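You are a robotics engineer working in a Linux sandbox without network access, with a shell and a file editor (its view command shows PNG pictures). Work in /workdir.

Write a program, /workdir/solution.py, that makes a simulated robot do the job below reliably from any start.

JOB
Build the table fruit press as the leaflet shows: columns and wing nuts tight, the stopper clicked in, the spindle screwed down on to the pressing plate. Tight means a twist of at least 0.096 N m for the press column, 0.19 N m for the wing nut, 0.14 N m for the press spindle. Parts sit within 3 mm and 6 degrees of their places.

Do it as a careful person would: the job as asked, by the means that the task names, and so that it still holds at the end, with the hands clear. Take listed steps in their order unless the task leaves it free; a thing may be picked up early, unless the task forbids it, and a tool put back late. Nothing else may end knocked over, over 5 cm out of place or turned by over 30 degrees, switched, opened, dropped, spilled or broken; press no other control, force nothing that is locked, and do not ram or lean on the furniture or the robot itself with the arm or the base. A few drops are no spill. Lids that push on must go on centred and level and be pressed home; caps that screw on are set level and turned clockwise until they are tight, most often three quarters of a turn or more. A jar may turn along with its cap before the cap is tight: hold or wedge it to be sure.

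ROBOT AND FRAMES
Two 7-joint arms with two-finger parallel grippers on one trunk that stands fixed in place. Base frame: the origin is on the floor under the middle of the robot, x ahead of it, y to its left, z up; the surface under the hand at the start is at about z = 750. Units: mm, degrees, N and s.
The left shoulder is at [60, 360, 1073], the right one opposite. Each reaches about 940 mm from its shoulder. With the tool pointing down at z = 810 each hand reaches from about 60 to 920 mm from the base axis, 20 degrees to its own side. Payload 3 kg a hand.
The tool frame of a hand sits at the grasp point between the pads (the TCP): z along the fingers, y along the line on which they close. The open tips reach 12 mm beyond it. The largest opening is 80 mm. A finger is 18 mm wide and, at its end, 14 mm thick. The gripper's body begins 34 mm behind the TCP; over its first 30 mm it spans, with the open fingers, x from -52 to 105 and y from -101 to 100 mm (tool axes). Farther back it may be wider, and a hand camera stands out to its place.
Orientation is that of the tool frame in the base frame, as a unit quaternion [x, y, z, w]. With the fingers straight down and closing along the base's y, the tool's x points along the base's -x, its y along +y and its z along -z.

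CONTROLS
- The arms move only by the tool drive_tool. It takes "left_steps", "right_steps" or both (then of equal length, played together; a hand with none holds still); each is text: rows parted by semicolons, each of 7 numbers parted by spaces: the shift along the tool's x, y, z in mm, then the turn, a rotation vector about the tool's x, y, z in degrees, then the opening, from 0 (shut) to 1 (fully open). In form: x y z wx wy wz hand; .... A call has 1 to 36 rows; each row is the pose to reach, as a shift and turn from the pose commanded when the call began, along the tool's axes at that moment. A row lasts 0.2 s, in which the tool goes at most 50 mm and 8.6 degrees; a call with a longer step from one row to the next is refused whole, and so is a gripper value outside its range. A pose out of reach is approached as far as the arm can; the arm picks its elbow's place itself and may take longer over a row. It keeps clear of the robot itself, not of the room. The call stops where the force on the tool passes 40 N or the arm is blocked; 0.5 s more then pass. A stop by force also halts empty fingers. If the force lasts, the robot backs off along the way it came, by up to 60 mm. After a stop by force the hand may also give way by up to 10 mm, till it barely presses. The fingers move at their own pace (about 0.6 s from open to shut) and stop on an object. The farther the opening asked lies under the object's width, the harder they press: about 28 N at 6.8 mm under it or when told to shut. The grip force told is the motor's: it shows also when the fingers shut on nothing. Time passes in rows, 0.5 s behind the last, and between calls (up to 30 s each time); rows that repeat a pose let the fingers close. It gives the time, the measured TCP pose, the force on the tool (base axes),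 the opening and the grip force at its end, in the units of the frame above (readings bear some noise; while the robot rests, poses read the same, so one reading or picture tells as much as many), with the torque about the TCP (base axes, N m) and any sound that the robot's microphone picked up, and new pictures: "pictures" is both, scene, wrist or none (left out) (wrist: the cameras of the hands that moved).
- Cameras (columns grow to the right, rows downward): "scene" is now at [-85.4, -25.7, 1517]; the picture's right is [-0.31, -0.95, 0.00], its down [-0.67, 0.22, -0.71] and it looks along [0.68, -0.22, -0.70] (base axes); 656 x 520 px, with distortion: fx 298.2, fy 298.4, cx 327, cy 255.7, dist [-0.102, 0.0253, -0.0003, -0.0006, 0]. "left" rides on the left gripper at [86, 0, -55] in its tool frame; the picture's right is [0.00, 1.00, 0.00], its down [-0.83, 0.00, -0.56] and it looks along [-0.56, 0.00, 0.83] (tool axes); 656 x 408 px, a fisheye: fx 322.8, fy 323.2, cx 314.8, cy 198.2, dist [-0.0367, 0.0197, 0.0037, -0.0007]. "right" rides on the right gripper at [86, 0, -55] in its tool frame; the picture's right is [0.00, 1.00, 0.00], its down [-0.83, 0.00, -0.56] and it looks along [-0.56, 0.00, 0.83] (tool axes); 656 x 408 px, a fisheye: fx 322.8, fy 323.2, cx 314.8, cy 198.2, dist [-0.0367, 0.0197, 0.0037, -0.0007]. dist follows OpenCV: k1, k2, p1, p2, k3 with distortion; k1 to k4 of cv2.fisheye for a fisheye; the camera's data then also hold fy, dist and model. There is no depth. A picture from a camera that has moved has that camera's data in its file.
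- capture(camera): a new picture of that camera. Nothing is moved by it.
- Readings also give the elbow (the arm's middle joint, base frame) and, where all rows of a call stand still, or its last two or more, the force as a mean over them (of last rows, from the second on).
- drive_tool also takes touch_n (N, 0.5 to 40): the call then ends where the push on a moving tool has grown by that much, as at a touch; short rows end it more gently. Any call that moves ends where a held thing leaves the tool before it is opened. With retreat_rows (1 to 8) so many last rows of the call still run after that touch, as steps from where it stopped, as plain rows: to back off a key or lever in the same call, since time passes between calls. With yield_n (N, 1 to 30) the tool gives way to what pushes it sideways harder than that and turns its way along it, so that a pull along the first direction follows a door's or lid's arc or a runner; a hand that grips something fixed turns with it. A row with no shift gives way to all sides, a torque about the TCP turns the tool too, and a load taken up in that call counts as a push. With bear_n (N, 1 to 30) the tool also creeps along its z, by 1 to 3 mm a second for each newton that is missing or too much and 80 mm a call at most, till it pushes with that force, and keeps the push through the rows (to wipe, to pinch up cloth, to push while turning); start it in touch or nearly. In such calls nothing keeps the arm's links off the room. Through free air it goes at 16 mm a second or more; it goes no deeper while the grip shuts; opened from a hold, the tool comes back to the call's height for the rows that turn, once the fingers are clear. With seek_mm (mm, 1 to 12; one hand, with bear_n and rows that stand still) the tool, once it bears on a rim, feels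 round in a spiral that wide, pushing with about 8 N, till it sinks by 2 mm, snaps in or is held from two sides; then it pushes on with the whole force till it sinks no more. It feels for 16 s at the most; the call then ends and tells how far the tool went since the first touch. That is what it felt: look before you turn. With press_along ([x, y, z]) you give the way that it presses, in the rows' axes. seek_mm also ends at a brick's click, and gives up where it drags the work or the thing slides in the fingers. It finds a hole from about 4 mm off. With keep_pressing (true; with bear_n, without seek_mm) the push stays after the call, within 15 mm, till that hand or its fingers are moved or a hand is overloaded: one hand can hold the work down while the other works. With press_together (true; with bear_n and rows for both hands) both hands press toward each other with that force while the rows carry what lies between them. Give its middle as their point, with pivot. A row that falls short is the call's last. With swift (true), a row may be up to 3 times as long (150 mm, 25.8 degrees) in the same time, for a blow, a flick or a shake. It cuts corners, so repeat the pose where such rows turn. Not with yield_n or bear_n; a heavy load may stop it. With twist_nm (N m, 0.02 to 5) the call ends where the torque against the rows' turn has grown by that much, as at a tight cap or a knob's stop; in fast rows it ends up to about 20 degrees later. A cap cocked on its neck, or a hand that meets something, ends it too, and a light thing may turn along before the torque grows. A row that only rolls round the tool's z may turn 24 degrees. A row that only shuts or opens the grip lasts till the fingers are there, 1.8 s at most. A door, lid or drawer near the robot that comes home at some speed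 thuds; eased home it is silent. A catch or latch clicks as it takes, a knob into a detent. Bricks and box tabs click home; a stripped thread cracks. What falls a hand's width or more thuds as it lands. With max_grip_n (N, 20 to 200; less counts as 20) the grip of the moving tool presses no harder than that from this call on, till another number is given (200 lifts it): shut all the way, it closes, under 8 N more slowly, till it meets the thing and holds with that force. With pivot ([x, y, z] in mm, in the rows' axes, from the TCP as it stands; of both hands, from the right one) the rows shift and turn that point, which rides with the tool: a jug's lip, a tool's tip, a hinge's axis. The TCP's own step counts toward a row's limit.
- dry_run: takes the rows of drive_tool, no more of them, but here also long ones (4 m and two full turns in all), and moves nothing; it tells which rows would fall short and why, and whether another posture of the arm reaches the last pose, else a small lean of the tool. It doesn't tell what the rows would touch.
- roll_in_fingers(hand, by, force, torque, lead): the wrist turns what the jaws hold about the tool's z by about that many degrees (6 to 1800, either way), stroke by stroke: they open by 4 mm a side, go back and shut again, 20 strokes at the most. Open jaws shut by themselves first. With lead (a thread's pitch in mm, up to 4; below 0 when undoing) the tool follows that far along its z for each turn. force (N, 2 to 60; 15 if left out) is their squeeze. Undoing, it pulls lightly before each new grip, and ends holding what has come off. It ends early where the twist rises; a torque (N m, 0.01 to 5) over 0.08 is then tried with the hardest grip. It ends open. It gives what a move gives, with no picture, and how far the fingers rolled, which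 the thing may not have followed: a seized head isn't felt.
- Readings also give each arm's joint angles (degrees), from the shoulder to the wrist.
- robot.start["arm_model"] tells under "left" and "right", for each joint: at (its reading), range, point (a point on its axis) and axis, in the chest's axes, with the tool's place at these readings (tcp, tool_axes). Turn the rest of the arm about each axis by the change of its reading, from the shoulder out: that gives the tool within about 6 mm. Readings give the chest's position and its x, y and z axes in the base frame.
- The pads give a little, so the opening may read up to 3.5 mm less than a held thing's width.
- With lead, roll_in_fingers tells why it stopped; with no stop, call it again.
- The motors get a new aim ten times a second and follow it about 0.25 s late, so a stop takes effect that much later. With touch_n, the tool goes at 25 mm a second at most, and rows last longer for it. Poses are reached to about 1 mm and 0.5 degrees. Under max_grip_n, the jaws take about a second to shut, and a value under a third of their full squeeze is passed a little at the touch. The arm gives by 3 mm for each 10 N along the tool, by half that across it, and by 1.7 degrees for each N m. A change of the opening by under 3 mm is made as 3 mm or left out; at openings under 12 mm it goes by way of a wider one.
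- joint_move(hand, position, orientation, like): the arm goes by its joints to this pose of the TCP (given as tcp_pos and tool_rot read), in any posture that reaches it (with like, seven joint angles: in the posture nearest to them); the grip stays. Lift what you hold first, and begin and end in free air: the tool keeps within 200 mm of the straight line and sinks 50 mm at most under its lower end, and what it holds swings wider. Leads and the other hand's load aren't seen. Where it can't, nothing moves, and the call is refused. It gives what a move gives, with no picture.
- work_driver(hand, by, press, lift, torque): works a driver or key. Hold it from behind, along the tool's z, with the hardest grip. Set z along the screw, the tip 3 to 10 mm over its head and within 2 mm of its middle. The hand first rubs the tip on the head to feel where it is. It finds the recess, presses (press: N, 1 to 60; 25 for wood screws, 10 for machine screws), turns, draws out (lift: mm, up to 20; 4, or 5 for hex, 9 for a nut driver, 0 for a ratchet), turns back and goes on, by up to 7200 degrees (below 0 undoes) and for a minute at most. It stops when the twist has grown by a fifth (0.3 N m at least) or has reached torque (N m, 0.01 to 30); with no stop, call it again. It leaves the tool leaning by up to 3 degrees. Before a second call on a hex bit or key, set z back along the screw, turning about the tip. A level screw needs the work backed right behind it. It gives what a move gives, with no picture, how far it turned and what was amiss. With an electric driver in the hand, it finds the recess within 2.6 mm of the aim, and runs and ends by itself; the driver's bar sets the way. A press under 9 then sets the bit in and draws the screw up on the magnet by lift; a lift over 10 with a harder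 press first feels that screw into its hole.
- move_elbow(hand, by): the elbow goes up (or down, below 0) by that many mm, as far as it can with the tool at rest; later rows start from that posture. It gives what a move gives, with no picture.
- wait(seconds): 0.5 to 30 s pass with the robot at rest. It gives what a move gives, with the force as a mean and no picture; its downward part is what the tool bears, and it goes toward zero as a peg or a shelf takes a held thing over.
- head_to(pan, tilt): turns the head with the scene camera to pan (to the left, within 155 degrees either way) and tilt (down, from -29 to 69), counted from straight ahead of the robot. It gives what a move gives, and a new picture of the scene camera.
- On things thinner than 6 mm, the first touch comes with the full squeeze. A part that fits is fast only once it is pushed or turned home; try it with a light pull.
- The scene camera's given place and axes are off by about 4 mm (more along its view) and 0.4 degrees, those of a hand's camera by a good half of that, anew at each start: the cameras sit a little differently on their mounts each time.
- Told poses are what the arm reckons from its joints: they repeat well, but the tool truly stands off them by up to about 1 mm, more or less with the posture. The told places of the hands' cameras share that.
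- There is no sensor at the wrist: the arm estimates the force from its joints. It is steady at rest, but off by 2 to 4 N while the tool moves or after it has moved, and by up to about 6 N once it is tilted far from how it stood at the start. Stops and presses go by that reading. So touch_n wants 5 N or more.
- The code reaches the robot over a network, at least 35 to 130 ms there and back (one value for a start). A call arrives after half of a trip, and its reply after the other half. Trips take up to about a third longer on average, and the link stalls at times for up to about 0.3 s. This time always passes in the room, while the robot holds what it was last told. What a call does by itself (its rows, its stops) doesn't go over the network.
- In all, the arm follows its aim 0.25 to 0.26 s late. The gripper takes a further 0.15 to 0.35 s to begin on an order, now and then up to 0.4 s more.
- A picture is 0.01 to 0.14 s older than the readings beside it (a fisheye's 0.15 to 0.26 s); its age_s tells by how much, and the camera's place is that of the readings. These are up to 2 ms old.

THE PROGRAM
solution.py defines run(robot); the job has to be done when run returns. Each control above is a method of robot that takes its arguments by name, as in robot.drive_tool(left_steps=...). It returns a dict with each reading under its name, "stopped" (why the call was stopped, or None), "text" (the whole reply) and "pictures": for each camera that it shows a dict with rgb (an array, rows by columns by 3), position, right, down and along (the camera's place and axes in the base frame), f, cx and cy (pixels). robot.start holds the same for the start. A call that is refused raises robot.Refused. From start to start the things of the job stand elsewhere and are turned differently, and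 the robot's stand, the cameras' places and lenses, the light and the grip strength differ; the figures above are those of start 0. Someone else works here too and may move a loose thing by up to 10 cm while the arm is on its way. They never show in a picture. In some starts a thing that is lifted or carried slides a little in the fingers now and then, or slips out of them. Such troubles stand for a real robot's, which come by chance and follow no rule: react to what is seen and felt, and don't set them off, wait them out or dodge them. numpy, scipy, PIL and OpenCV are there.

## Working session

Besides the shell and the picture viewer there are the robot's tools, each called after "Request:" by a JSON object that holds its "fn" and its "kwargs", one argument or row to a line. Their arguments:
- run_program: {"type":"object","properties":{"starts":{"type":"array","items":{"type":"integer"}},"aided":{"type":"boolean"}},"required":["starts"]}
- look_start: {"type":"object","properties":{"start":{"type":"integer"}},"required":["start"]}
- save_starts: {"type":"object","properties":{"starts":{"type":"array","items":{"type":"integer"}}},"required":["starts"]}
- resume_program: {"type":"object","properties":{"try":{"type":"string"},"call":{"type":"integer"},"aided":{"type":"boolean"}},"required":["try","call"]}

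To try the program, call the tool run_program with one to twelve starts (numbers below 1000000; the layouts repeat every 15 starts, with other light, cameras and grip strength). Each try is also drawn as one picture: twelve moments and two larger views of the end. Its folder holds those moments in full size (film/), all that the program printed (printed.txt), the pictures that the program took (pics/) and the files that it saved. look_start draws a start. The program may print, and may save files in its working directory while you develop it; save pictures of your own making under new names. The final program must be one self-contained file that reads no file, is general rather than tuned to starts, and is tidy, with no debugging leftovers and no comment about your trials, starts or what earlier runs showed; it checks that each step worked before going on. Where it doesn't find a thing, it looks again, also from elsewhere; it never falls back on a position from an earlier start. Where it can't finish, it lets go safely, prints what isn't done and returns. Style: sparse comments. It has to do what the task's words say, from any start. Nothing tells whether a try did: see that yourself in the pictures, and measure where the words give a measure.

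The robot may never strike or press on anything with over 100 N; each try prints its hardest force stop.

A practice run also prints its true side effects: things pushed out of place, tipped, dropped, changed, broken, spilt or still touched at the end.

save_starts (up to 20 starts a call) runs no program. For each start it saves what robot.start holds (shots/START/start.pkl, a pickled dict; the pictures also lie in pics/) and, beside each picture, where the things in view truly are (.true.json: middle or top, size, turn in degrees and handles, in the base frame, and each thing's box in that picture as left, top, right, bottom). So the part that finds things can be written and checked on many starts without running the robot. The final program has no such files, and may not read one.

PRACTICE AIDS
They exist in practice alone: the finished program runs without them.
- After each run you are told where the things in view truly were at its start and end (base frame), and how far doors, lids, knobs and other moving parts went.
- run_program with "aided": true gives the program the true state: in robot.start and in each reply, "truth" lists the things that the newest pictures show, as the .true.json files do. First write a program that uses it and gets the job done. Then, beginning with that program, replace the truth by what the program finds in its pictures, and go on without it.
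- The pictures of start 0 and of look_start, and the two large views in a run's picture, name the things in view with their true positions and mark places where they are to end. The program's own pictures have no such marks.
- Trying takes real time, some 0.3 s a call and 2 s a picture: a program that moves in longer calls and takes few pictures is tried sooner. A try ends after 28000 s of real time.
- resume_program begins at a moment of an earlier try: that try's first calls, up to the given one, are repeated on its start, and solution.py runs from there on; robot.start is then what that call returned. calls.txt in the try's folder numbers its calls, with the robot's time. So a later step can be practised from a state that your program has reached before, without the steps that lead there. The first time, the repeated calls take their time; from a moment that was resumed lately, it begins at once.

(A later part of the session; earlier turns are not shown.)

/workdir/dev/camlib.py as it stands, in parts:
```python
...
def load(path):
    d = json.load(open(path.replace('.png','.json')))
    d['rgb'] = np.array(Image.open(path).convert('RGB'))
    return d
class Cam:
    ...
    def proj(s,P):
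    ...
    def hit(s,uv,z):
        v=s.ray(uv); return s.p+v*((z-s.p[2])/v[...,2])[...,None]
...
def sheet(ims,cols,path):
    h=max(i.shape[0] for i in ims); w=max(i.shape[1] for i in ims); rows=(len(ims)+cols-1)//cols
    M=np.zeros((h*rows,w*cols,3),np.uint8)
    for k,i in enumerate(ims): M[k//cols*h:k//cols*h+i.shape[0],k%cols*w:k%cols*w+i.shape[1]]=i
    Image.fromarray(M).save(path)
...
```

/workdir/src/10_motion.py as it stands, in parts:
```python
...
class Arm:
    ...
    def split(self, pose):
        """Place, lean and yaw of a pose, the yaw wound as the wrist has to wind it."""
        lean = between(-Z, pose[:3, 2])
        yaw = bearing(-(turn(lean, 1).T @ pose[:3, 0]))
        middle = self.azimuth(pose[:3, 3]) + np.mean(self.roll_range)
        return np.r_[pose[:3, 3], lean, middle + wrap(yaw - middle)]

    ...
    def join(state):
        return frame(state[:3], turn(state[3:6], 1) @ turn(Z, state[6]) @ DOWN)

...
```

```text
regrip 2667 485.4 [ 615.7 -515.3  837.9] yaw 90.0 gap 19.5 30.3 F [ 0.   1.2 -0.5] Tz -0.04 []
sp touch 2704 492.5 [ 629.4 -209.6  972.9] yaw 140.1 gap 19.2 30.1 F [-0.3 -0.1  0.2] Tz 0.09 ["stopped in row 8 (right hand): the force on the tool changed by as much as was asked; the commanded pose now lies on the row's line, as far along as t"]
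tw 2723 494.6 [ 629.9 -209.4  970.9] yaw -39.3 gap 19.2 30.6 F [-1.1  0.  -0.8] Tz -0.01 []
tw 2763 502.5 [ 629.9 -209.5  968.8] yaw -40.1 gap 19.2 29.8 F [-1.8 -0.8  0.4] Tz -0.04 []
tw 2800 509.8 [ 629.9 -209.7  966.4] yaw -40.1 gap 19.2 29.6 F [-0.9  0.   0.8] Tz 0.06 []
tw 2840 517.2 [ 629.9 -209.8  964.9] yaw -40.2 gap 19.2 29.9 F [-0.4  0.4 -0.1] Tz -0.02 []
tw 2885 525.3 [ 629.8 -209.6  962.9] yaw -40.2 gap 19.2 29.8 F [0.3 0.5 0.6] Tz 0.01 []
tw 2932 533.6 [ 629.8 -209.7  960.6] yaw -40.0 gap 19.2 30.0 F [-0.1 -0.2 -0.1] Tz -0.06 []
tw 2986 542.6 [ 629.5 -209.7  958.7] yaw -39.9 gap 19.2 29.6 F [-0.2 -0.3  0.6] Tz -0.03 []
tw 3039 551.7 [ 629.7 -209.5  958.2] yaw -39.6 gap 18.9 29.5 F [0.  1.2 0. ] Tz 0.15 []
tw 3067 558.0 [ 629.9 -209.5  958.8] yaw 127.0 gap 19.5 30.0 F [-1.1  2.   0.8] Tz 0.33 ['stopped in row 6 (right hand): the torque grew by the amount asked; the commanded pose is now the measured one']
slow 3075 558.9 [ 629.9 -209.6  958.8] yaw 123.2 gap 20.5 30.1 F [-1.4  0.3  0.2] Tz 1.1 []
slow 3082 559.9 [ 629.4 -209.3  958.8] yaw 118.7 gap 23.2 29.9 F [-1.7  1.4 -0.2] Tz 1.36 []
slow 3089 560.8 [ 629.7 -209.5  958.8] yaw 114.1 gap 26.0 30.1 F [-1.6 -0.4 -0.3] Tz 1.63 []
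slow 3095 561.8 [ 629.1 -209.3  958.7] yaw 109.7 gap 29.1 29.8 F [-1.  -0.9  0.3] Tz 1.97 []
slow 3102 562.8 [ 629.3 -209.4  958.7] yaw 105.7 gap 32.5 30.1 F [-2.2 -0.5 -0.2] Tz 2.48 []
slow 3110 563.7 [ 629.6 -209.2  958.8] yaw 101.4 gap 36.3 30.8 F [-0.7 -0.5  0.5] Tz 2.97 []
slow 3117 564.6 [ 629.  -208.9  958.9] yaw 97.9 gap 40.0 30.0 F [-0.5 -1.   0.8] Tz 3.91 []
slow 3124 565.6 [ 629.1 -209.1  959. ] yaw 95.3 gap 43.1 30.0 F [-0.7 -1.8  0.7] Tz 5.03 []
slow 3132 566.6 [ 629.1 -209.   959. ] yaw 91.0 gap 48.7 30.0 F [-1.6 -4.1  0.1] Tz 7.28 []
slow 3140 567.5 [ 628.9 -209.   959. ] yaw 88.1 gap 52.4 30.5 F [-0.3 -7.6  0.4] Tz 11.95 []

start 135: the program ran to its end; ended at 573 s after 281 calls; force stops 1, the hardest at 40 N; side effects: tp spindle is still touched; picture: runs/011_start135/film.png
truly, at the start (base frame, mm): basket slat middle [552.0, 162.0, 808.0], turned 0.0 degrees; basket slat middle [552.0, 116.0, 808.0], turned 0.0 degrees; basket slat middle [552.0, 70.0, 808.0], turned 0.0 degrees; basket slat middle [552.0, 24.0, 808.0], turned 0.0 degrees; basket slat middle [552.0, -22.0, 808.0], turned 0.0 degrees; basket slat middle [608.0, 162.0, 808.0], turned 0.0 degrees; basket slat middle [608.0, 116.0, 808.0], turned 0.0 degrees; basket slat middle [608.0, 70.0, 808.0], turned 0.0 degrees; basket slat middle [608.0, 24.0, 808.0], turned 0.0 degrees; basket slat middle [608.0, -22.0, 808.0], turned 0.0 degrees; basket hoop middle [763.0, 124.0, 771.0], turned -133.0 degrees; pressing plate middle [792.0, -420.0, 811.0], turned -8.0 degrees; cross bar middle [780.0, -210.0, 783.0], turned -90.0 degrees; drain stopper middle [513.0, -365.0, 770.0], turned -148.0 degrees; press column middle [615.0, -400.0, 825.0], turned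 -90.0 degrees; press column middle [680.0, -400.0, 825.0], turned -90.0 degrees
truly, at the end (base frame, mm): basket slat middle [589.0, -238.0, 828.0], turned 35.0 degrees; basket slat middle [614.0, -257.0, 828.0], turned -108.0 degrees; basket slat middle [645.0, -257.0, 828.0], turned -72.0 degrees; basket slat middle [670.0, -239.0, 828.0], turned -36.0 degrees; basket slat middle [680.0, -210.0, 828.0], turned 0.0 degrees; basket slat middle [580.0, -209.0, 828.0], turned 0.0 degrees; basket slat middle [590.0, -180.0, 828.0], turned -36.0 degrees; basket slat middle [615.0, -162.0, 828.0], turned -72.0 degrees; basket slat middle [712.0, 31.0, 766.0], turned -8.0 degrees; basket slat middle [694.0, -200.0, 813.0], turned 51.0 degrees; basket hoop middle [763.0, 124.0, 771.0], turned -133.0 degrees; pressing plate middle [630.0, -209.0, 835.0], turned -8.0 degrees; cross bar middle [630.0, -210.0, 907.0], turned -91.0 degrees; drain stopper middle [512.0, -364.0, 771.0], turned -148.0 degrees; press column middle [629.0, -314.0, 862.0], turned 8.0 degrees; press column middle [631.0, -104.0, 862.0], turned 27.0 degrees
 gap 11.2 41.2 F [ 2.  -0.1  0.4] Tz 0.25 ['the right tool went since the first touch: [-1.2, -0.6, -16.6]', 'stopped in row 4 (right hand): it sank and bears again, or is held from two sides; the commanded pose is now the measured one']
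regrip 2848 486.6 [ 614.8 -515.8  839.2] yaw 89.8 gap 19.0 41.2 F [ 1.6 -0.7  0. ] Tz -0.01 []
sp touch 2880 491.4 [ 629.9 -211.2  974. ] yaw 139.7 gap 19.0 41.3 F [ 0.6 -1.   0.9] Tz 0.01 ["stopped in row 8 (right hand): the force on the tool changed by as much as was asked; the commanded pose now lies on the row's line, as far along as t"]
tw 2903 493.6 [ 629.3 -210.4  971.5] yaw -40.1 gap 19.0 40.8 F [ 0.6 -1.6 -0.1] Tz 0.07 []
tw 2944 501.1 [ 630.  -211.4  970.1] yaw -40.3 gap 19.0 40.8 F [ 2.3 -3.   2.1] Tz 0.06 []
tw 2983 508.6 [ 629.8 -210.7  967.8] yaw -40.3 gap 19.0 41.0 F [-0.4 -3.8  2.4] Tz 0.05 []
tw 3025 515.9 [ 629.8 -210.9  965.8] yaw -40.5 gap 19.0 41.1 F [ 0.3 -3.2  1.2] Tz 0.02 []
tw 3079 524.9 [ 629.8 -211.5  964. ] yaw -40.4 gap 19.0 41.1 F [ 0.6 -4.6  1. ] Tz -0.12 []
tw 3128 533.3 [ 629.1 -210.6  961.8] yaw -40.2 gap 19.0 41.2 F [-1.3 -1.3  1.7] Tz 0.02 []
tw 3173 542.0 [ 629.6 -211.1  960.1] yaw -40.5 gap 19.0 40.8 F [ 1.1 -3.3  1.9] Tz -0.07 []
tw 3220 550.4 [ 630.  -211.3  959.2] yaw -40.1 gap 19.0 41.3 F [ 1.7 -4.5  1.1] Tz 0.27 []
tw 3244 556.6 [ 629.1 -209.7  959.8] yaw 134.6 gap 19.0 40.4 F [-1.1 -0.7  1.2] Tz 0.01 ['stopped in row 5 (right hand): the torque grew by the amount asked; the commanded pose is now the measured one']
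slow 3252 557.6 [ 629.2 -209.8  959.8] yaw 130.1 gap 19.0 41.0 F [0.5 0.3 0.5] Tz 0.48 []
slow 3258 558.6 [ 629.4 -210.1  959.8] yaw 125.1 gap 19.3 40.2 F [ 0.1 -3.   2.3] Tz 0.48 []
slow 3264 559.6 [ 629.6 -210.6  959.4] yaw 121.4 gap 19.9 40.9 F [ 0.3 -1.2  0.4] Tz 1.35 []
slow 3270 560.5 [ 629.2 -210.5  959.3] yaw 117.5 gap 21.8 40.4 F [ 0.7 -2.1  1.6] Tz 1.76 []
slow 3275 561.5 [ 629.  -210.   959.5] yaw 112.8 gap 24.5 40.8 F [ 0.8 -2.2  0.8] Tz 2.12 []
slow 3283 562.5 [ 629.4 -210.2  959.5] yaw 108.7 gap 27.4 41.1 F [ 1.7 -2.3  1.6] Tz 2.68 []
slow 3290 563.5 [ 629.  -210.   959.4] yaw 104.7 gap 30.2 41.3 F [ 1.  -1.8  1.3] Tz 2.98 []
slow 3298 564.4 [ 629.3 -210.1  959.2] yaw 100.8 gap 33.2 41.0 F [ 0.8 -4.4  0.7] Tz 3.9 []
slow 3305 565.4 [ 629.2 -209.9  959.2] yaw 97.5 gap 36.0 41.2 F [-0.8 -2.4 -1. ] Tz 4.86 []
slow 3312 566.4 [ 629.  -209.9  959.2] yaw 93.9 gap 40.1 41.1 F [ 0.7 -2.8 -2.2] Tz 5.76 []

start 150: the program ran to its end; ended at 653 s after 301 calls; force stops 2, the hardest at 51 N; side effects: tp spindle is still touched; picture: runs/011_start150/film.png
truly, at the start (base frame, mm): basket slat middle [552.0, 162.0, 808.0], turned 0.0 degrees; basket slat middle [552.0, 116.0, 808.0], turned 0.0 degrees; basket slat middle [552.0, 70.0, 808.0], turned 0.0 degrees; basket slat middle [552.0, 24.0, 808.0], turned 0.0 degrees; basket slat middle [552.0, -22.0, 808.0], turned 0.0 degrees; basket slat middle [608.0, 162.0, 808.0], turned 0.0 degrees; basket slat middle [608.0, 116.0, 808.0], turned 0.0 degrees; basket slat middle [608.0, 70.0, 808.0], turned 0.0 degrees; basket slat middle [608.0, 24.0, 808.0], turned 0.0 degrees; basket slat middle [608.0, -22.0, 808.0], turned 0.0 degrees; basket hoop middle [763.0, 124.0, 771.0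], turned -133.0 degrees; pressing plate middle [792.0, -420.0, 811.0], turned -8.0 degrees; cross bar middle [780.0, -210.0, 783.0], turned -90.0 degrees; drain stopper middle [513.0, -365.0, 770.0], turned -148.0 degrees; press column middle [615.0, -400.0, 825.0], turned -90.0 degrees; press column middle [680.0, -400.0, 825.0], turned -90.0 degrees
truly, at the end (base frame, mm): basket slat middle [595.0, -225.0, 838.0], turned 14.0 degrees; basket slat middle [612.0, -251.0, 838.0], turned -130.0 degrees; basket slat middle [641.0, -263.0, 838.0], turned -94.0 degrees; basket slat middle [671.0, -255.0, 838.0], turned -58.0 degrees; basket slat middle [691.0, -231.0, 838.0], turned -22.0 degrees; basket slat middle [597.0, -194.0, 838.0], turned -22.0 degrees; basket slat middle [617.0, -171.0, 838.0], turned -58.0 degrees; basket slat middle [647.0, -163.0, 838.0], turned -94.0 degrees; basket slat middle [724.0, -80.0, 766.0], turned 168.0 degrees; basket slat middle [718.0, -203.0, 815.0], turned 151.0 degrees; basket hoop middle [763.0, 124.0, 771.0], turned -133.0 degrees; pressing plate middle [645.0, -212.0, 844.0], turned -30.0 degrees; cross bar middle [643.0, -213.0, 916.0], turned -111.0 degrees; drain stopper middle [512.0, -364.0, 771.0], turned -148.0 degrees; press column middle [605.0, -310.0, 871.0], turned -13.0 degrees; press column middle [682.0, -115.0, 871.0], turned 6.0 degrees
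on the row's line, as far along as t"]
seek 3025 558.2 [ 610.8 -514.8  813.5] yaw 1.0 gap 11.1 43.3 F [-1.2  2.  -2.2] Tz -0.11 ['the right tool went since the first touch: [3.6, 0.3, -0.8]', 'stopped in row 4 (right hand): it sank and bears again, or is held from two sides; the commanded pose is now the measured one']
regrip 3060 569.0 [ 615.2 -515.3  837.4] yaw 89.9 gap 19.5 43.4 F [-1.8 -0.3 -2.2] Tz 0.01 []
sp touch 3091 575.9 [ 630.  -211.8  972.1] yaw 139.8 gap 19.5 42.6 F [-3.3 -1.9 -0.8] Tz -0.02 ["stopped in row 8 (right hand): the force on the tool changed by as much as was asked; the commanded pose now lies on the row's line, as far along as t"]
tw 3110 578.1 [ 629.4 -210.8  970.4] yaw -40.2 gap 19.5 42.9 F [-6.3 -1.2 -0.6] Tz -0.05 []
tw 3150 586.3 [ 630.3 -211.5  968.7] yaw -40.5 gap 19.5 43.1 F [-2.8 -1.4 -0.9] Tz -0.04 []
tw 3186 594.0 [ 630.1 -211.3  966.6] yaw -40.2 gap 19.5 43.3 F [-3.8 -2.5 -2.2] Tz -0.05 []
tw 3217 602.0 [ 629.7 -211.   964.4] yaw -40.2 gap 19.5 42.9 F [-4.1 -1.9 -1. ] Tz 0.01 []
tw 3255 610.2 [ 630.1 -211.3  962.5] yaw -40.5 gap 19.5 42.7 F [-2.8 -1.9 -0.7] Tz -0.01 []
tw 3291 618.6 [ 630.5 -211.6  960.2] yaw -40.6 gap 19.5 43.0 F [-1.6 -2.4 -0.2] Tz 0.01 []
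tw 3334 627.0 [ 630.  -211.1  958.6] yaw -40.5 gap 19.5 42.9 F [-2.  -1.8 -0.4] Tz -0.03 []
tw 3375 635.9 [ 630.3 -211.5  957.1] yaw -39.9 gap 19.5 42.6 F [-2.7  0.1 -0.5] Tz 0.3 ['stopped in row 15 (right hand): the torque grew by the amount asked; the commanded pose is now the measured one']
slow 3381 636.9 [ 630.4 -211.8  957.1] yaw -43.4 gap 19.5 42.6 F [-2.   1.6  0.4] Tz 0.75 []
slow 3388 637.9 [ 630.3 -211.9  957.2] yaw -48.8 gap 19.8 43.2 F [-2.3  1.  -1. ] Tz 0.68 []
slow 3397 638.9 [ 630.1 -211.7  957.2] yaw -53.8 gap 19.8 43.0 F [-2.  -0.2 -0.9] Tz 0.68 []
slow 3404 639.9 [ 629.9 -211.2  957.2] yaw -57.6 gap 20.4 43.4 F [-2.7  0.2 -0.8] Tz 1.26 []
slow 3410 640.9 [ 629.9 -211.2  957.3] yaw -61.5 gap 22.2 42.7 F [-1.9 -1.8 -1.2] Tz 1.88 []
slow 3416 641.9 [ 629.9 -211.2  957.4] yaw -65.9 gap 24.6 43.0 F [-1.7 -1.7 -1. ] Tz 2.11 []
slow 3422 642.9 [ 629.7 -211.1  957.7] yaw -70.2 gap 27.6 43.2 F [-1.7  0.  -1.6] Tz 2.58 []
slow 3428 643.9 [ 629.9 -211.2  958. ] yaw -74.2 gap 30.3 42.9 F [-2.   0.2  0.4] Tz 3.26 []
slow 3436 644.9 [ 630.2 -211.2  958.2] yaw -77.7 gap 33.3 42.8 F [-3.5 -2.   0.9] Tz 4.08 []
slow 3442 645.9 [ 631.2 -211.9  958.6] yaw -81.2 gap 36.3 42.9 F [-0.3 -2.9  1.1] Tz 4.8 []
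```

```bash
cd /workdir
for s in 15 30 45 60 75 90 105 120 135 150; do echo "== $s $(head -1 runs/011_start$s/printed.txt)"; grep -E "^(touch|seek|DROP|REF)" runs/011_start$s/printed.txt | head -24| python3 -c "
import sys,re
o=[]
for l in sys.stdin:
    m=re.match(r'(\w+) \d+ ([\d.]+) \[(.*?)\]',l)
    p=m.group(3).split()
    o.append('%s@%d:%s'%(m.group(1)[0],float(m.group(2)),p[2]))
print(' '.join(o))
"; grep -h "DROP\|thud\|crack" runs/011_start$s/printed.txt | cut -c1-150; done; sed -n 2,4p runs/011_start30/printed.txt | cut -c1-700
```

```text
== 15 V 0
t@204:868.4 t@214:883. s@232:881.1 t@244:883.5 s@249:868.2 D@257:943.8 t@272:867.8 t@283:882.9 s@300:881.2 t@315:883.1 s@334:865.7 t@350:865.3 t@365:870.1 t@379:868.4 s@433:933. s@572:811.9
DROP 1446 257.6 [ 645.  -162.1  943.8] yaw -18.1 gap 0.0 29.4 F [ 1.1 -0.2 -0.7] Tz -0.07 ['stopped in row 9 (right hand): the held thing left the too
== 30 V 0
t@185:883.9 s@203:866.8 t@217:882.7 s@234:880.6 t@245:870.5 D@255:943.5 t@270:867.6 t@281:868.2 t@294:867.6 t@303:880.9 s@321:866.3 t@335:870.6 t@346:868.5 s@524:815.4
DROP 1410 255.7 [ 645.7 -162.9  943.5] yaw -17.9 gap 0.0 25.2 F [-1.4  1.  -1.7] Tz 0.0 ['heard: thud', 'stopped in row 9 (right hand): the held thing
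== 45 V 3
t@190:868.3 t@199:885.6 s@217:881.5 t@230:870.5 D@238:943.4 t@252:868. t@265:867.3 t@278:885.5 s@295:883.3 t@307:867.7 t@319:886.9 s@336:886.5 t@351:883.8 s@368:881.3 s@549:815.8
DROP 1302 238.1 [ 646.2 -162.5  943.4] yaw -17.9 gap 0.0 26.2 F [ 0.2 -0.1  0.3] Tz -0.09 ['heard: thud', 'stopped in row 9 (right hand): the held thi
== 60 V 3
t@163:883.7 s@180:881.4 t@194:879.4 s@202:862.9 t@215:887.5 s@232:887.1 D@243:942.7 t@255:892.5 s@272:891.2 t@283:868. t@296:869.2 t@310:883. s@327:880.5 t@342:883.6 s@359:881. t@373:889.8 s@389:867.4 s@575:812.2
DROP 1430 243.3 [ 645.5 -163.2  942.7] yaw -18.2 gap 0.0 25.0 F [ 0.7  0.2 -1. ] Tz 0.13 ['heard: thud', 'stopped in row 9 (right hand): the held thin
== 75 V 1
t@185:883. s@189:867.4 t@200:882.7 s@217:881.5 t@229:884. s@236:868.3 D@246:941.9 t@259:868.2 t@269:868.5 t@281:883.7 s@286:867.6 t@297:869.5 t@310:870.7 t@323:867.9 s@500:818.
DROP 1405 246.9 [ 645.3 -163.   941.9] yaw -18.1 gap 0.0 30.9 F [-0.3  0.5  0.4] Tz -0.17 ['heard: thud', 'stopped in row 9 (right hand): the held thi
== 90 V 0
t@159:868. t@169:883.9 s@186:881.8 t@200:870.8 D@210:933.2 t@221:868. t@232:883.6 s@236:867.7 t@251:868. t@263:868.4 t@277:870.3 t@290:868.6 s@464:815.3
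DROP 1119 210.4 [ 646.2 -163.   933.2] yaw -17.9 gap 0.0 25.1 F [-0.3 -2.7 -1.3] Tz -0.1 ['heard: thud', 'stopped in row 10 (right hand): the held thi
== 105 V 2
t@217:883. s@235:865.8 t@247:881.6 s@264:879.6 t@279:870.1 D@286:944. t@300:871.6 t@310:883. s@328:866.3 t@343:868.2 t@356:868.6 t@370:870.5 t@385:867.9 s@417:912.8 s@435:937.6 s@572:817.5
DROP 1668 286.7 [ 646.5 -163.1  944. ] yaw -17.9 gap 0.0 24.8 F [-0.3  0.   0.8] Tz -0.14 ['heard: thud', 'stopped in row 9 (right hand): the held thi
== 120 V 3
t@164:868.2 t@177:882.8 s@194:880.9 t@206:870.4 D@216:943.8 t@226:868.4 t@238:867.7 t@251:867.4 t@263:868.4 t@276:870.5 t@291:868.2 s@476:812.1
DROP 1252 216.0 [ 645.  -164.7  943.8] yaw -17.8 gap 0.0 21.1 F [-0.1  1.5  0.2] Tz -0.05 ['stopped in row 9 (right hand): the held thing left the too
== 135 V 3
t@168:867.9 t@180:884.8 s@197:882.7 t@209:871.1 D@217:943.1 t@233:867.1 t@244:886.7 s@249:870.8 t@261:868.2 t@272:868.5 t@286:870.6 t@296:868.1 s@343:933. s@479:816.8
DROP 1303 217.4 [ 645.1 -163.2  943.1] yaw -18.1 gap 0.0 29.8 F [ 0.7 -1.9  0.8] Tz 0.14 ['heard: thud', 'stopped in row 9 (right hand): the held thin
== 150 V 2
t@205:869.9 t@216:882.4 s@233:881.8 t@247:870.8 D@257:933.4 t@269:882. s@287:867.1 t@301:867.9 t@314:868.4 t@325:881.7 s@343:866.6 t@357:870.5 t@370:868.1 s@405:913.7 s@423:932.3 s@558:813.5
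DROP 1364 257.2 [ 645.8 -163.2  933.4] yaw -17.8 gap 0.0 31.8 F [-2.3  0.2 -2. ] Tz 0.04 ['heard: thud', 'stopped in row 10 (right hand): the held thi
{'stopped': None, 'text': 'right hand would fall short: row 2 (row 2: the arm is stretched; short by 109.0 mm and 0.0 degrees; no clear posture reaches the last pose from here)', 'right hand would fall short': 'row 2 (row 2: the arm is stretched; short by 109.0 mm and 0.0 degrees; no clear posture reaches the last pose from here)', 'truth': [{'name': 'basket slat', 'centre': [552.0, 162.0, 808.0], 'size': [9.0, 23.0, 85.0], 'yaw': 0.0, 'tilt': 0, 'foot_top_z': [766.0, 851.0]}, {'name': 'basket slat', 'centre': [552.0, 116.0, 808.0], 'size': [9.0, 23.0, 85.0], 'yaw': 0.0, 'tilt': 0, 'foot_top_z': [766.0, 851.0]}, {'name': 'basket slat', 'centre': [552.0, 70.0, 808.0], 'size': [9.0, 23.0, 85.0
{'stopped': None, 'text': 'every row is in reach', 'every row is in reach': '', 'truth': [{'name': 'basket slat', 'centre': [552.0, 162.0, 808.0], 'size': [9.0, 23.0, 85.0], 'yaw': 0.0, 'tilt': 0, 'foot_top_z': [766.0, 851.0]}, {'name': 'basket slat', 'centre': [552.0, 116.0, 808.0], 'size': [9.0, 23.0, 85.0], 'yaw': 0.0, 'tilt': 0, 'foot_top_z': [766.0, 851.0]}, {'name': 'basket slat', 'centre': [552.0, 70.0, 808.0], 'size': [9.0, 23.0, 85.0], 'yaw': 0.0, 'tilt': 0, 'foot_top_z': [766.0, 851.0]}, {'name': 'basket slat', 'centre': [552.0, 24.0, 808.0], 'size': [9.0, 23.0, 85.0], 'yaw': 0.0, 'tilt': 0, 'foot_top_z': [766.0, 851.0]}, {'name': 'basket slat', 'centre': [552.0, -22.0, 808.0], 'si
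{'stopped': None, 'text': 'right hand would fall short: row 2 (row 2: the arm is stretched; short by 45.0 mm and 8.0 degrees; no clear posture reaches the last pose from here)', 'right hand would fall short': 'row 2 (row 2: the arm is stretched; short by 45.0 mm and 8.0 degrees; no clear posture reaches the last pose from here)', 'truth': [{'name': 'basket slat', 'centre': [552.0, 162.0, 808.0], 'size': [9.0, 23.0, 85.0], 'yaw': 0.0, 'tilt': 0, 'foot_top_z': [766.0, 851.0]}, {'name': 'basket slat', 'centre': [552.0, 116.0, 808.0], 'size': [9.0, 23.0, 85.0], 'yaw': 0.0, 'tilt': 0, 'foot_top_z': [766.0, 851.0]}, {'name': 'basket slat', 'centre': [552.0, 70.0, 808.0], 'size': [9.0, 23.0, 85.0],
```

```bash
cd /workdir; sh() { sed -E 's/ [0-9]+ ([0-9.]+) \[/ \1 [/; s/F \[[^]]*\]//; s/stopped in row ([0-9]+) \(right hand\)/row\1/; s/; the commanded.*//; s/ +/ /g' | cut -c1-170; }; for s in 75 90 120; do echo == $s;  grep -B100 -m1 "slat grip" runs/011_start$s/printed.txt | tail -n +5| head -10 | sh; done; echo; grep -A32 "^nut " runs/011_start90/printed.txt | grep -B40 -m1 "^spindle" | sh; for s in 15 30 45 60 75 105 120 135 150; do echo $s $(grep -A32 "^nut touch" runs/011_start$s/printed.txt | grep -B40 -m1 "^spindle" | grep -c ^tw) $(grep -A32 "^nut touch" runs/011_start$s/printed.txt | grep -B40 -m1 "^spindle" | grep -E "^tw|touch" | sed -n '1p;$p' | sh | cut -c1-85); done
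```

```text
== 75
col touch 12.6 [ 630.4 -314.9 899.2] yaw 199.5 gap 15.1 42.0 Tz 0.1 ["row6: the force on the tool changed by as much as was asked
tw 15.7 [ 630.1 -314.4 898.2] yaw -100.7 gap 15.1 42.0 Tz 0.08 []
tw 26.8 [ 630. -314.6 897.4] yaw -100.7 gap 15.1 42.1 Tz -0.09 []
tw 37.7 [ 629.9 -314.4 896.3] yaw -100.5 gap 15.1 42.2 Tz -0.09 []
tight 98.6 [ 629.7 -315.3 895.6] yaw 193.7 gap 25.3 0.0 Tz -0.05 ['fingers rolled: 426.0', 'strokes: 7', 'stopped: the twist at the wrist rose to the torque asked for']
col touch 109.8 [ 630.3 -105.1 899.1] yaw 219.0 gap 15.1 41.3 Tz 0.22 ["row6: the force on the tool changed by as much as was asked
tw 113.1 [ 630.3 -104.9 898.1] yaw -80.9 gap 15.1 42.4 Tz 0.21 []
tw 122.5 [ 630.2 -104.4 896.6] yaw -80.7 gap 15.1 42.5 Tz 0.02 []
tw 132.0 [ 630.1 -104.5 895.9] yaw -80.6 gap 15.1 41.9 Tz 0.02 []
tight 177.1 [ 630.3 -104.5 895.5] yaw 93.4 gap 25.3 0.1 Tz 0.15 ['fingers rolled: 366.0', 'strokes: 5', 'stopped: the twist at the wrist rose to the torque asked for']
== 90
col touch 11.5 [ 629.9 -315.1 899.6] yaw 199.7 gap 15.3 34.6 Tz 0.05 ["row5: the force on the tool changed by as much as was asked
tw 14.7 [ 630.2 -314.9 898.5] yaw -100.2 gap 15.3 21.9 Tz 0.08 []
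tw 25.0 [ 630.1 -315.1 897.4] yaw -100.6 gap 15.3 17.0 Tz -0.05 []
tw 36.3 [ 630. -315.2 896. ] yaw -100.6 gap 15.3 20.8 Tz 0.03 []
tw 47.0 [ 630. -315.1 896.9] yaw -100.3 gap 15.3 17.5 Tz -0.03 []
tw 56.2 [ 630. -315.3 896.7] yaw -100.3 gap 15.3 18.9 Tz -0.03 []
tight 76.6 [ 630.6 -315.3 896.6] yaw 171.3 gap 25.2 0.1 Tz 0.08 ['fingers rolled: 23.0', 'strokes: 2', 'stopped: the twist at the wrist rose to the torque asked for']
col touch 86.0 [ 629.8 -105.2 899.2] yaw 219.4 gap 15.3 35.1 Tz -0.09 ["row6: the force on the tool changed by as much as was asked
tw 89.2 [ 630.2 -105.3 898.1] yaw -80.8 gap 15.3 21.7 Tz -0.1 []
tw 99.9 [ 630.3 -105.3 897.3] yaw -80.7 gap 15.3 17.0 Tz -0.06 []
== 120
col touch 12.1 [ 630.4 -314.8 899.4] yaw 199.2 gap 15.2 30.1 Tz 0.2 ["row5: the force on the tool changed by as much as was asked
tw 15.2 [ 630.3 -314.2 898.4] yaw -100.9 gap 15.2 29.8 Tz -0.04 []
tw 25.1 [ 629.9 -314.6 897.6] yaw -100.7 gap 15.2 29.7 Tz -0.06 []
tw 35.0 [ 630.1 -314.6 896.7] yaw -100.3 gap 15.2 30.3 Tz -0.1 []
tight 65.8 [ 629.9 -315.2 895.9] yaw 79.1 gap 25.4 0.1 Tz -0.1 ['fingers rolled: 162.0', 'strokes: 4', 'stopped: the twist at the wrist rose to the torque asked for']
hard 72.4 [ 629.6 -315.2 895.9] yaw 39.2 gap 25.7 0.1 Tz -0.17 ['fingers rolled: 40.0', 'strokes: 1']
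hard 78.5 [ 630. -315.1 895.9] yaw -0.9 gap 25.7 0.0 Tz -0.06 ['fingers rolled: 40.0', 'strokes: 1']
col touch 87.6 [ 629.4 -104.9 898.6] yaw 219.2 gap 15.2 29.6 Tz 0.09 ["row6: the force on the tool changed by as much as was asked
tw 90.9 [ 629.8 -104.7 897.7] yaw -81.0 gap 15.2 29.8 Tz 0.07 []
tw 100.3 [ 629.6 -105.3 896.9] yaw -81.0 gap 15.2 29.9 Tz 0.03 []

nut 330.0 [ 706.9 -577.9 775.7] yaw 89.8 gap 16.0 34.9 Tz 0.0 []
nut touch 334.8 [ 629.9 -314.8 933.2] yaw 135.0 gap 16.0 35.1 Tz 0.06 ["row6: the force on the tool changed by as much as was asked
tw 337.0 [ 630. -315.1 932.7] yaw -44.3 gap 16.0 35.6 Tz 0.06 []
tw 344.3 [ 630. -314.9 931.9] yaw -44.9 gap 16.0 34.6 Tz 0.02 []
tw 351.9 [ 630. -315. 931.2] yaw -45.0 gap 16.0 35.2 Tz -0.14 []
tw 359.3 [ 630. -315.1 930.9] yaw -45.2 gap 16.0 35.2 Tz -0.05 []
tw 367.6 [ 629.8 -314.9 930. ] yaw -45.2 gap 16.0 34.9 Tz -0.12 []
tw 376.9 [ 629.9 -315.1 929.7] yaw -45.0 gap 16.0 35.0 Tz -0.1 []
tw 386.3 [ 629.8 -314.9 929.2] yaw -44.9 gap 16.0 35.1 Tz -0.02 []
tw 395.4 [ 629.8 -315.1 928.5] yaw -45.2 gap 16.0 35.3 Tz 0.04 []
tw 403.9 [ 629.8 -314.9 928.2] yaw -45.3 gap 16.0 35.1 Tz -0.04 []
tw 413.0 [ 629.9 -315. 927.4] yaw -45.0 gap 16.0 34.9 Tz -0.02 []
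tw 422.1 [ 629.7 -315. 926.9] yaw -45.2 gap 16.0 35.0 Tz 0.0 []
tw 431.3 [ 629.9 -315.1 926.2] yaw -45.2 gap 15.6 35.1 Tz -0.01 []
tw 438.7 [ 629.8 -315.6 925.8] yaw 92.6 gap 15.3 34.9 Tz -0.03 ['row7: the torque grew by the amount asked
slow 440.7 [ 629.7 -315.2 925.8] yaw 88.9 gap 15.6 34.9 Tz 0.45 []
slow 441.7 [ 629.6 -315.2 925.8] yaw 84.0 gap 16.0 35.1 Tz 0.62 []
slow 442.6 [ 629.6 -315.2 925.8] yaw 79.3 gap 16.0 34.7 Tz 0.81 []
spindle 453.0 [ 509.8 -564. 777.3] yaw 138.2 gap 11.2 34.5 Tz 0.05 []
15 13 nut touch 427.3 [ 630.8 -314.9 936.8] yaw 135.0 gap 15.9 40.1 Tz -0.04 ["row5: the fo tw 539.9 [ 629.4 -314.9 925.9] yaw 101.8 gap 15.7 39.8 Tz 0.78 ['row7: the torque gre
30 13 nut touch 392.8 [ 629.2 -315.1 932.4] yaw 135.0 gap 15.9 35.5 Tz 0.01 ["row6: the for tw 495.6 [ 629.2 -315.5 924.8] yaw 88.5 gap 15.4 35.1 Tz -0.06 ['row7: the torque gre
45 13 nut touch 411.8 [ 629.4 -315. 933.3] yaw 135.0 gap 16.1 35.9 Tz 0.09 ["row6: the forc tw 515.0 [ 629.5 -314.5 926.1] yaw 89.6 gap 15.3 35.9 Tz -0.09 ['row7: the torque gre
60 13 nut touch 427.0 [ 630.2 -315.3 933.6] yaw 134.8 gap 16.2 31.8 Tz 0.1 ["row6: the forc tw 541.7 [ 630.5 -315.7 925.8] yaw 100.6 gap 15.2 32.2 Tz 0.3 ['row7: the torque grew
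75 13 nut touch 366.9 [ 629.9 -315. 933.1] yaw 134.8 gap 15.8 41.9 Tz -0.14 ["row6: the for tw 472.7 [ 629.9 -314.6 926.4] yaw 85.4 gap 15.1 41.9 Tz 0.2 ['row8: the torque grew
105 13 nut touch 429.1 [ 629.5 -315.2 937.7] yaw 135.2 gap 15.8 33.8 Tz -0.02 ["row4: the fo tw 541.2 [ 629.1 -315.9 930.8] yaw 90.2 gap 14.9 33.9 Tz -0.06 ['row7: the torque gre
120 13 nut touch 337.6 [ 630.4 -315.1 933.2] yaw 134.7 gap 16.1 29.6 Tz 0.11 ["row6: the for tw 443.0 [ 629.9 -314.7 925.7] yaw 113.0 gap 15.2 30.2 Tz 0.07 ['row6: the torque gre
135 13 nut touch 338.2 [ 629.9 -314.4 937.2] yaw 135.1 gap 16.0 41.3 Tz 0.18 ["row5: the for tw 446.8 [ 629.2 -314.4 926.5] yaw 100.0 gap 15.2 40.8 Tz -0.04 ['row7: the torque gr
150 13 nut touch 415.9 [ 630.3 -314.9 936.4] yaw 135.0 gap 15.9 42.4 Tz -0.01 ["row5: the fo tw 523.7 [ 629.2 -316.1 925.5] yaw 86.7 gap 15.0 42.9 Tz 0.04 ['row8: the torque grew
```

```bash
cd /workdir
sh() { sed -E 's/ [0-9]+ ([0-9.]+) \[/ \1 [/; s/F \[[^]]*\]//; s/stopped in row ([0-9]+) \(right hand\)/row\1/; s/; the commanded.*//; s/ +/ /g' | cut -c1-190; }; grep -A7 "^plate" runs/011_start15/printed.txt | sh; for s in 30 45 60 75 90 105 120 135 150; do grep -E "^(plate|bar)" runs/011_start$s/printed.txt | sh | cut -c1-45 | tr '\n' ' '; echo; done; ls runs/011_start15/pics/*.png | xargs -n1 basename | cut -c1-3| tr '\n' ' '
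```

```text
plate 394.9 [ 630.5 -209.6 871.4] yaw 45.1 gap 27.8 40.1 Tz 0.08 ["row20: the force on the tool changed by as much as was asked
bar 411.6 [ 630.3 -210.2 904.8] yaw 89.7 gap 0.0 29.6 Tz 0.07 []
 cross bar [780.0, -210.0, 783.0] -90.0 0 [772.0, 794.0]
 press column [630.0, -315.0, 862.0] 7.0 0 [798.0, 925.0]
 press column [630.0, -105.0, 862.0] 26.0 0 [798.0, 925.0]
nut 420.6 [ 705.6 -577.9 775.4] yaw 89.7 gap 15.9 39.6 Tz -0.07 []
nut touch 427.3 [ 630.8 -314.9 936.8] yaw 135.0 gap 15.9 40.1 Tz -0.04 ["row5: the force on the tool changed by as much as was asked
seek 433.7 [ 630. -315.4 933. ] yaw 135.1 gap 15.9 39.8 Tz 0.01 ['the right tool went since the first touch: [-0.3, -0.2, 0.0]', 'row4: it sank and bears again, or is held from two sides
plate 363.2 [ 630.1 -209.9 870.8] yaw 45.2 ga bar 378.1 [ 629.5 -209.4 918.5] yaw 90.2 gap  
plate 385.2 [ 630. -209.8 871.2] yaw 44.9 gap bar 399.4 [ 629.7 -210.1 913. ] yaw 90.0 gap  
plate 403.1 [ 631. -210.3 872.7] yaw 44.9 gap bar 414.2 [ 630.5 -210. 913.6] yaw 90.0 gap 2 
plate 341.1 [ 630.7 -210. 871.9] yaw 44.9 gap bar 353.7 [ 630.2 -210.1 913.5] yaw 89.7 gap  
plate 307.0 [ 629.8 -209.7 871.7] yaw 45.0 ga bar 321.9 [ 630.1 -209.9 913.6] yaw 89.8 gap  
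plate 400.9 [ 630.7 -209.9 871.4] yaw 45.0 ga bar 413.7 [ 629.9 -209.8 941.4] yaw 90.3 gap  
plate 308.4 [ 630.4 -209.8 871.5] yaw 45.0 ga bar 323.7 [ 629.6 -209.5 914.2] yaw 89.7 gap  
plate 310.7 [ 630.6 -209.8 871. ] yaw 44.8 ga bar 325.8 [ 630.1 -209.7 913.7] yaw 89.8 gap  
plate 386.7 [ 630.9 -209.6 886.5] yaw 44.9 ga bar 399.7 [ 630.5 -210.2 935.9] yaw 89.2 gap  
000 000 000 008 014 046 052 081 086 092 095 103 106 112 115 121 125 131 133 142 147 156 161 169 173 178 184 187 189 192 193 200 205 206 213 218 219 229 238 246 255 264 272 275 280 282 288 293 297 299 302 303 306 309 313 316 319 322 326 329 332 335 339 342 347 
```

```bash
cd /workdir/dev; sed -n '160,185p' ../runs/011_start15/calls.txt | tr '\n' ';'; python -c "
from camlib import *
fs=['../runs/011_start15/pics/%s_right.png'%n for n in ('193','200','205','206')]
for f in fs: print(Cam(f).p)
sheet([cv2.resize(load(f)['rgb'],None,fx=.7,fy=.7) for f in fs],2,'../v.png')
"
```

```text
160 382.3 s drive_tool;161 384.9 s drive_tool;162 386.5 s drive_tool;163 389.0 s drive_tool;164 389.8 s drive_tool;165 390.0 s capture;166 394.9 s drive_tool;167 396.1 s drive_tool;168 398.7 s drive_tool;169 399.9 s drive_tool;170 400.7 s drive_tool;171 401.7 s drive_tool;172 403.5 s drive_tool;173 405.8 s drive_tool;174 406.7 s drive_tool;175 407.5 s drive_tool;176 408.6 s drive_tool;177 408.7 s capture;178 411.6 s drive_tool;179 413.2 s drive_tool;180 416.6 s drive_tool;181 417.5 s drive_tool;182 418.3 s drive_tool;183 419.2 s drive_tool;184 420.6 s drive_tool;185 423.0 s drive_tool;[ 570.1 -271.2  926.2]
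[ 796.7 -307.1  867.8]
[ 629.4 -296.1 1002.1]
[ 629.3 -296.3  960. ]
```

View /workdir/v.png

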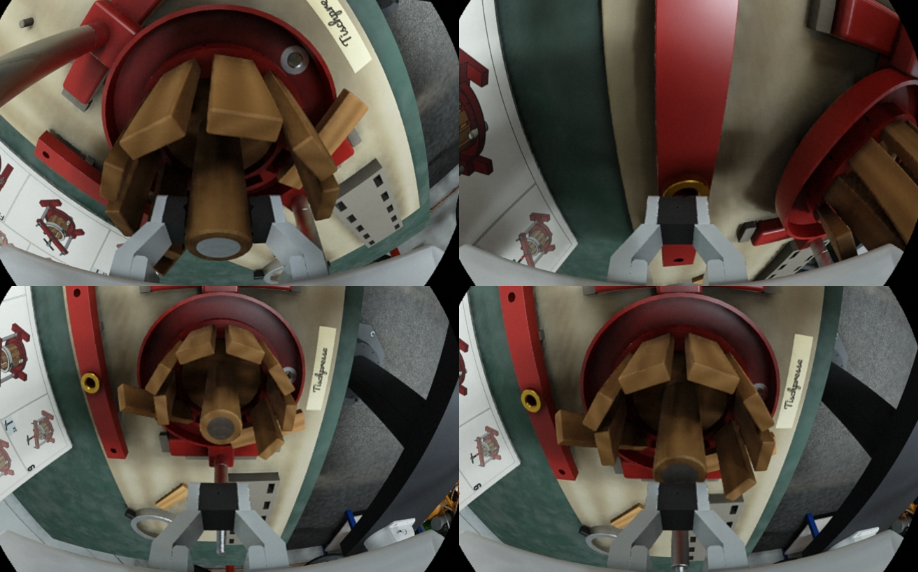

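```bash
cd /workdir/dev
ls ../runs/010_start5/pics/*.png | xargs -n1 basename | tr '\n' ' '; python -c "
from camlib import *
import glob
ims=[]
for s in (1,2,3,5,6,7,9,11,12,13):
    fs=sorted(glob.glob('../runs/010_start%d/pics/*_right.png'%s))
    ims+=[cv2.resize(load(fs[k])['rgb'],None,fx=.66,fy=.66,interpolation=cv2.INTER_AREA) for k in (5,6)]
sheet(ims,4,'../v.png')
"
```

```text
000_left.png 000_right.png 000_scene.png 002_left.png 003_left.png 005_left.png 006_left.png 007_left.png 009_left.png 012_right.png 013_right.png 015_right.png 016_right.png 018_right.png 019_right.png 020_right.png 022_right.png 
```

View /workdir/v.png

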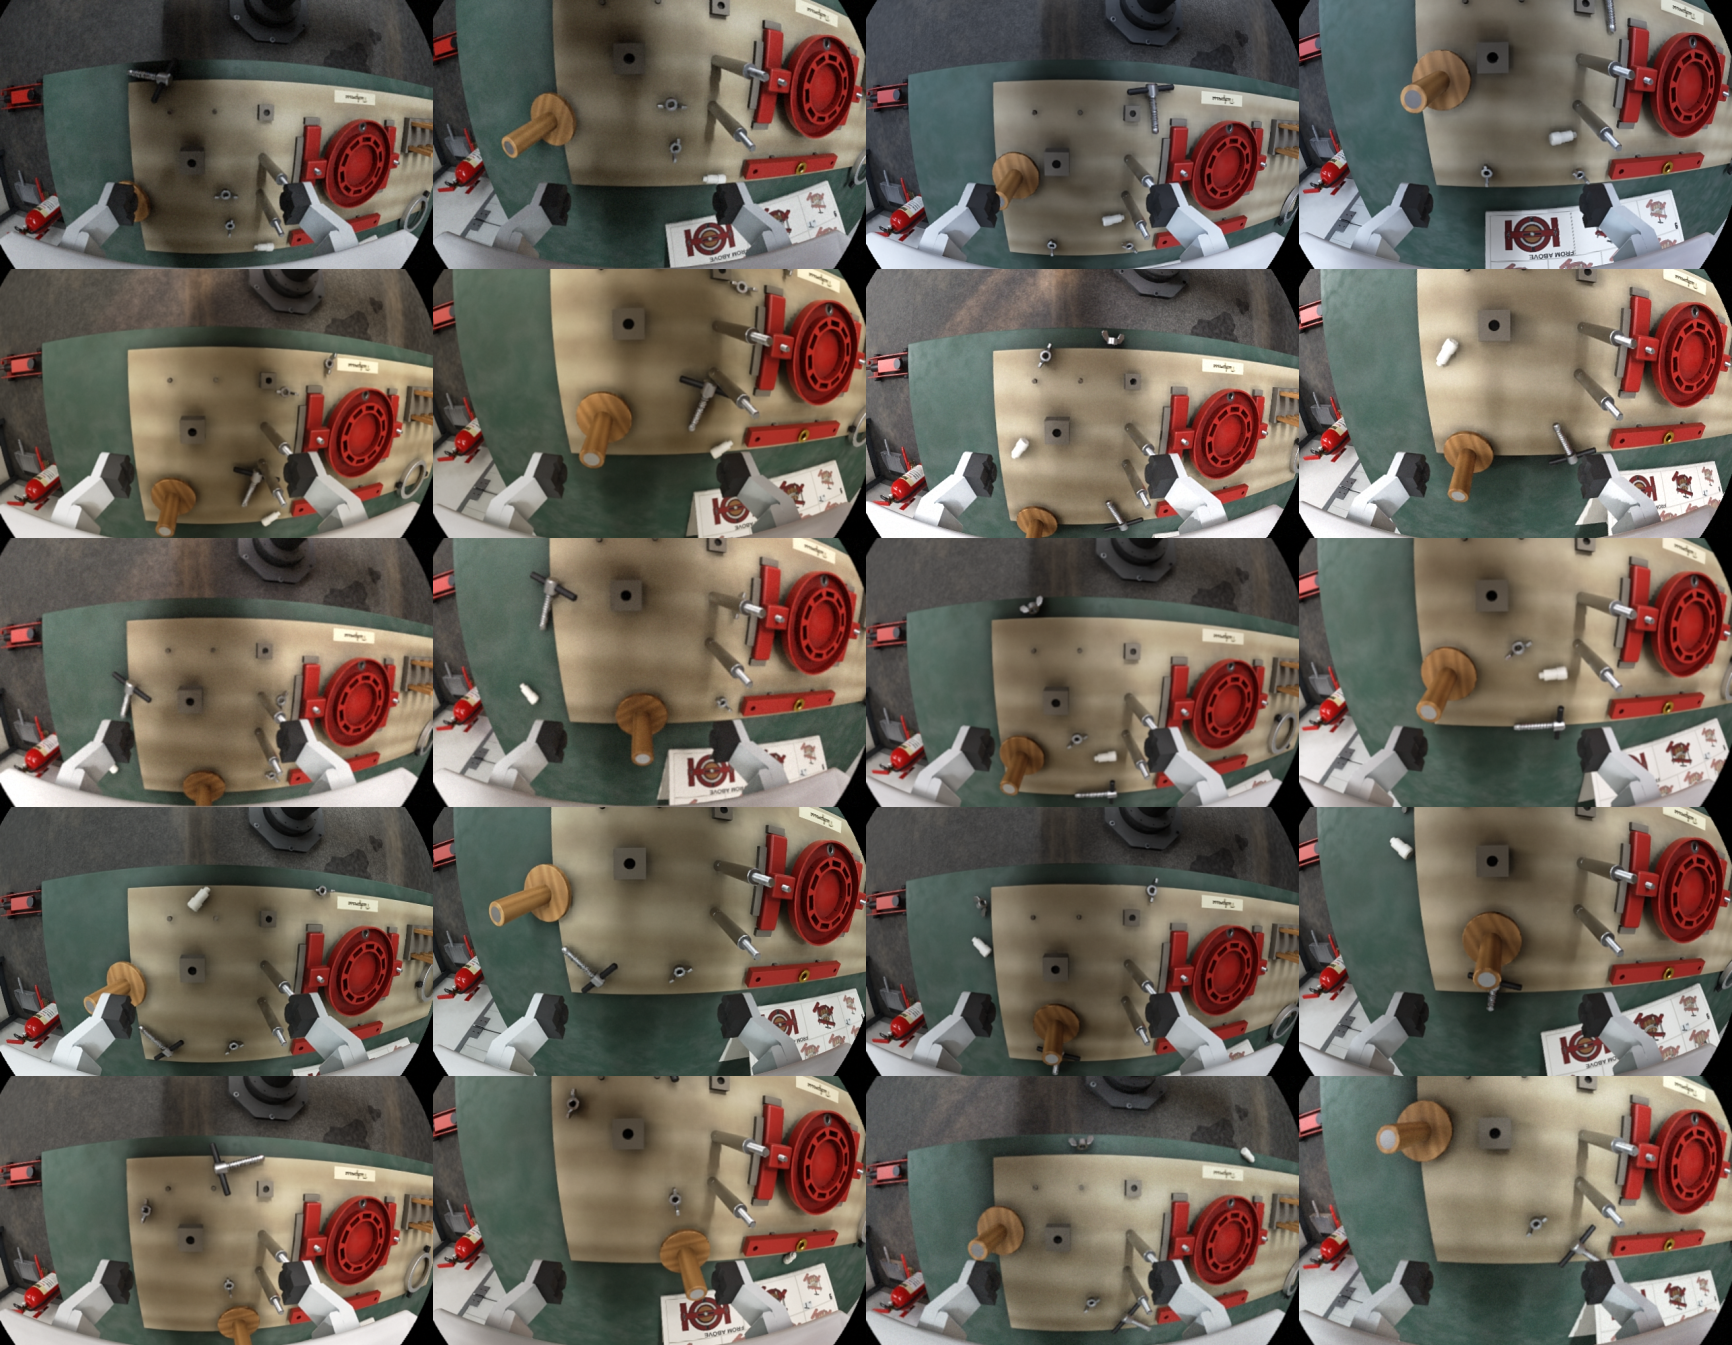

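```bash
cd /workdir/dev; python -c "
from camlib import *
import glob
def crop(f,u,v,r=36,s=6):
    im=load(f)['rgb']; M=np.float32([[s,0,-(u-r)*s],[0,s,-(v-r)*s]]); o=cv2.warpAffine(im,M,(2*r*s,2*r*s),flags=cv2.INTER_CUBIC); return (255*(o/255.)**.75).astype(np.uint8)
ims=[crop('../runs/010_start15/pics/111_right.png',448,162),crop('../runs/010_start15/pics/113_right.png',446,175),crop('../runs/010_start0/pics/095_right.png',420,184,54,4),crop('../runs/010_start0/pics/070_right.png',307,252,54,4)]
for s,(u,v) in ((5,(1112-866,338-269)),(7,(1031-866,605-538)),(13,(1081-866,1142-1076)),(11,(981-866,905-807))):
    fs=sorted(glob.glob('../runs/010_start%d/pics/*_right.png'%s)); c=Cam(fs[5]); P=c.hit([u/.66,v/.66],757); print(s,P)
    for k in (5,8):
        c=Cam(fs[k]); q=c.proj(P); ims.append(crop(fs[k],q[0],q[1],27,8))
sheet(ims,4,'../v.png')
"
```

```text
5 [ 571.89266552 -380.48883419  757.        ]
7 [ 468.57503097 -408.03150836  757.        ]
13 [ 519.50544696 -280.50387478  757.        ]
11 [ 514.27869996 -543.95019492  757.        ]
```

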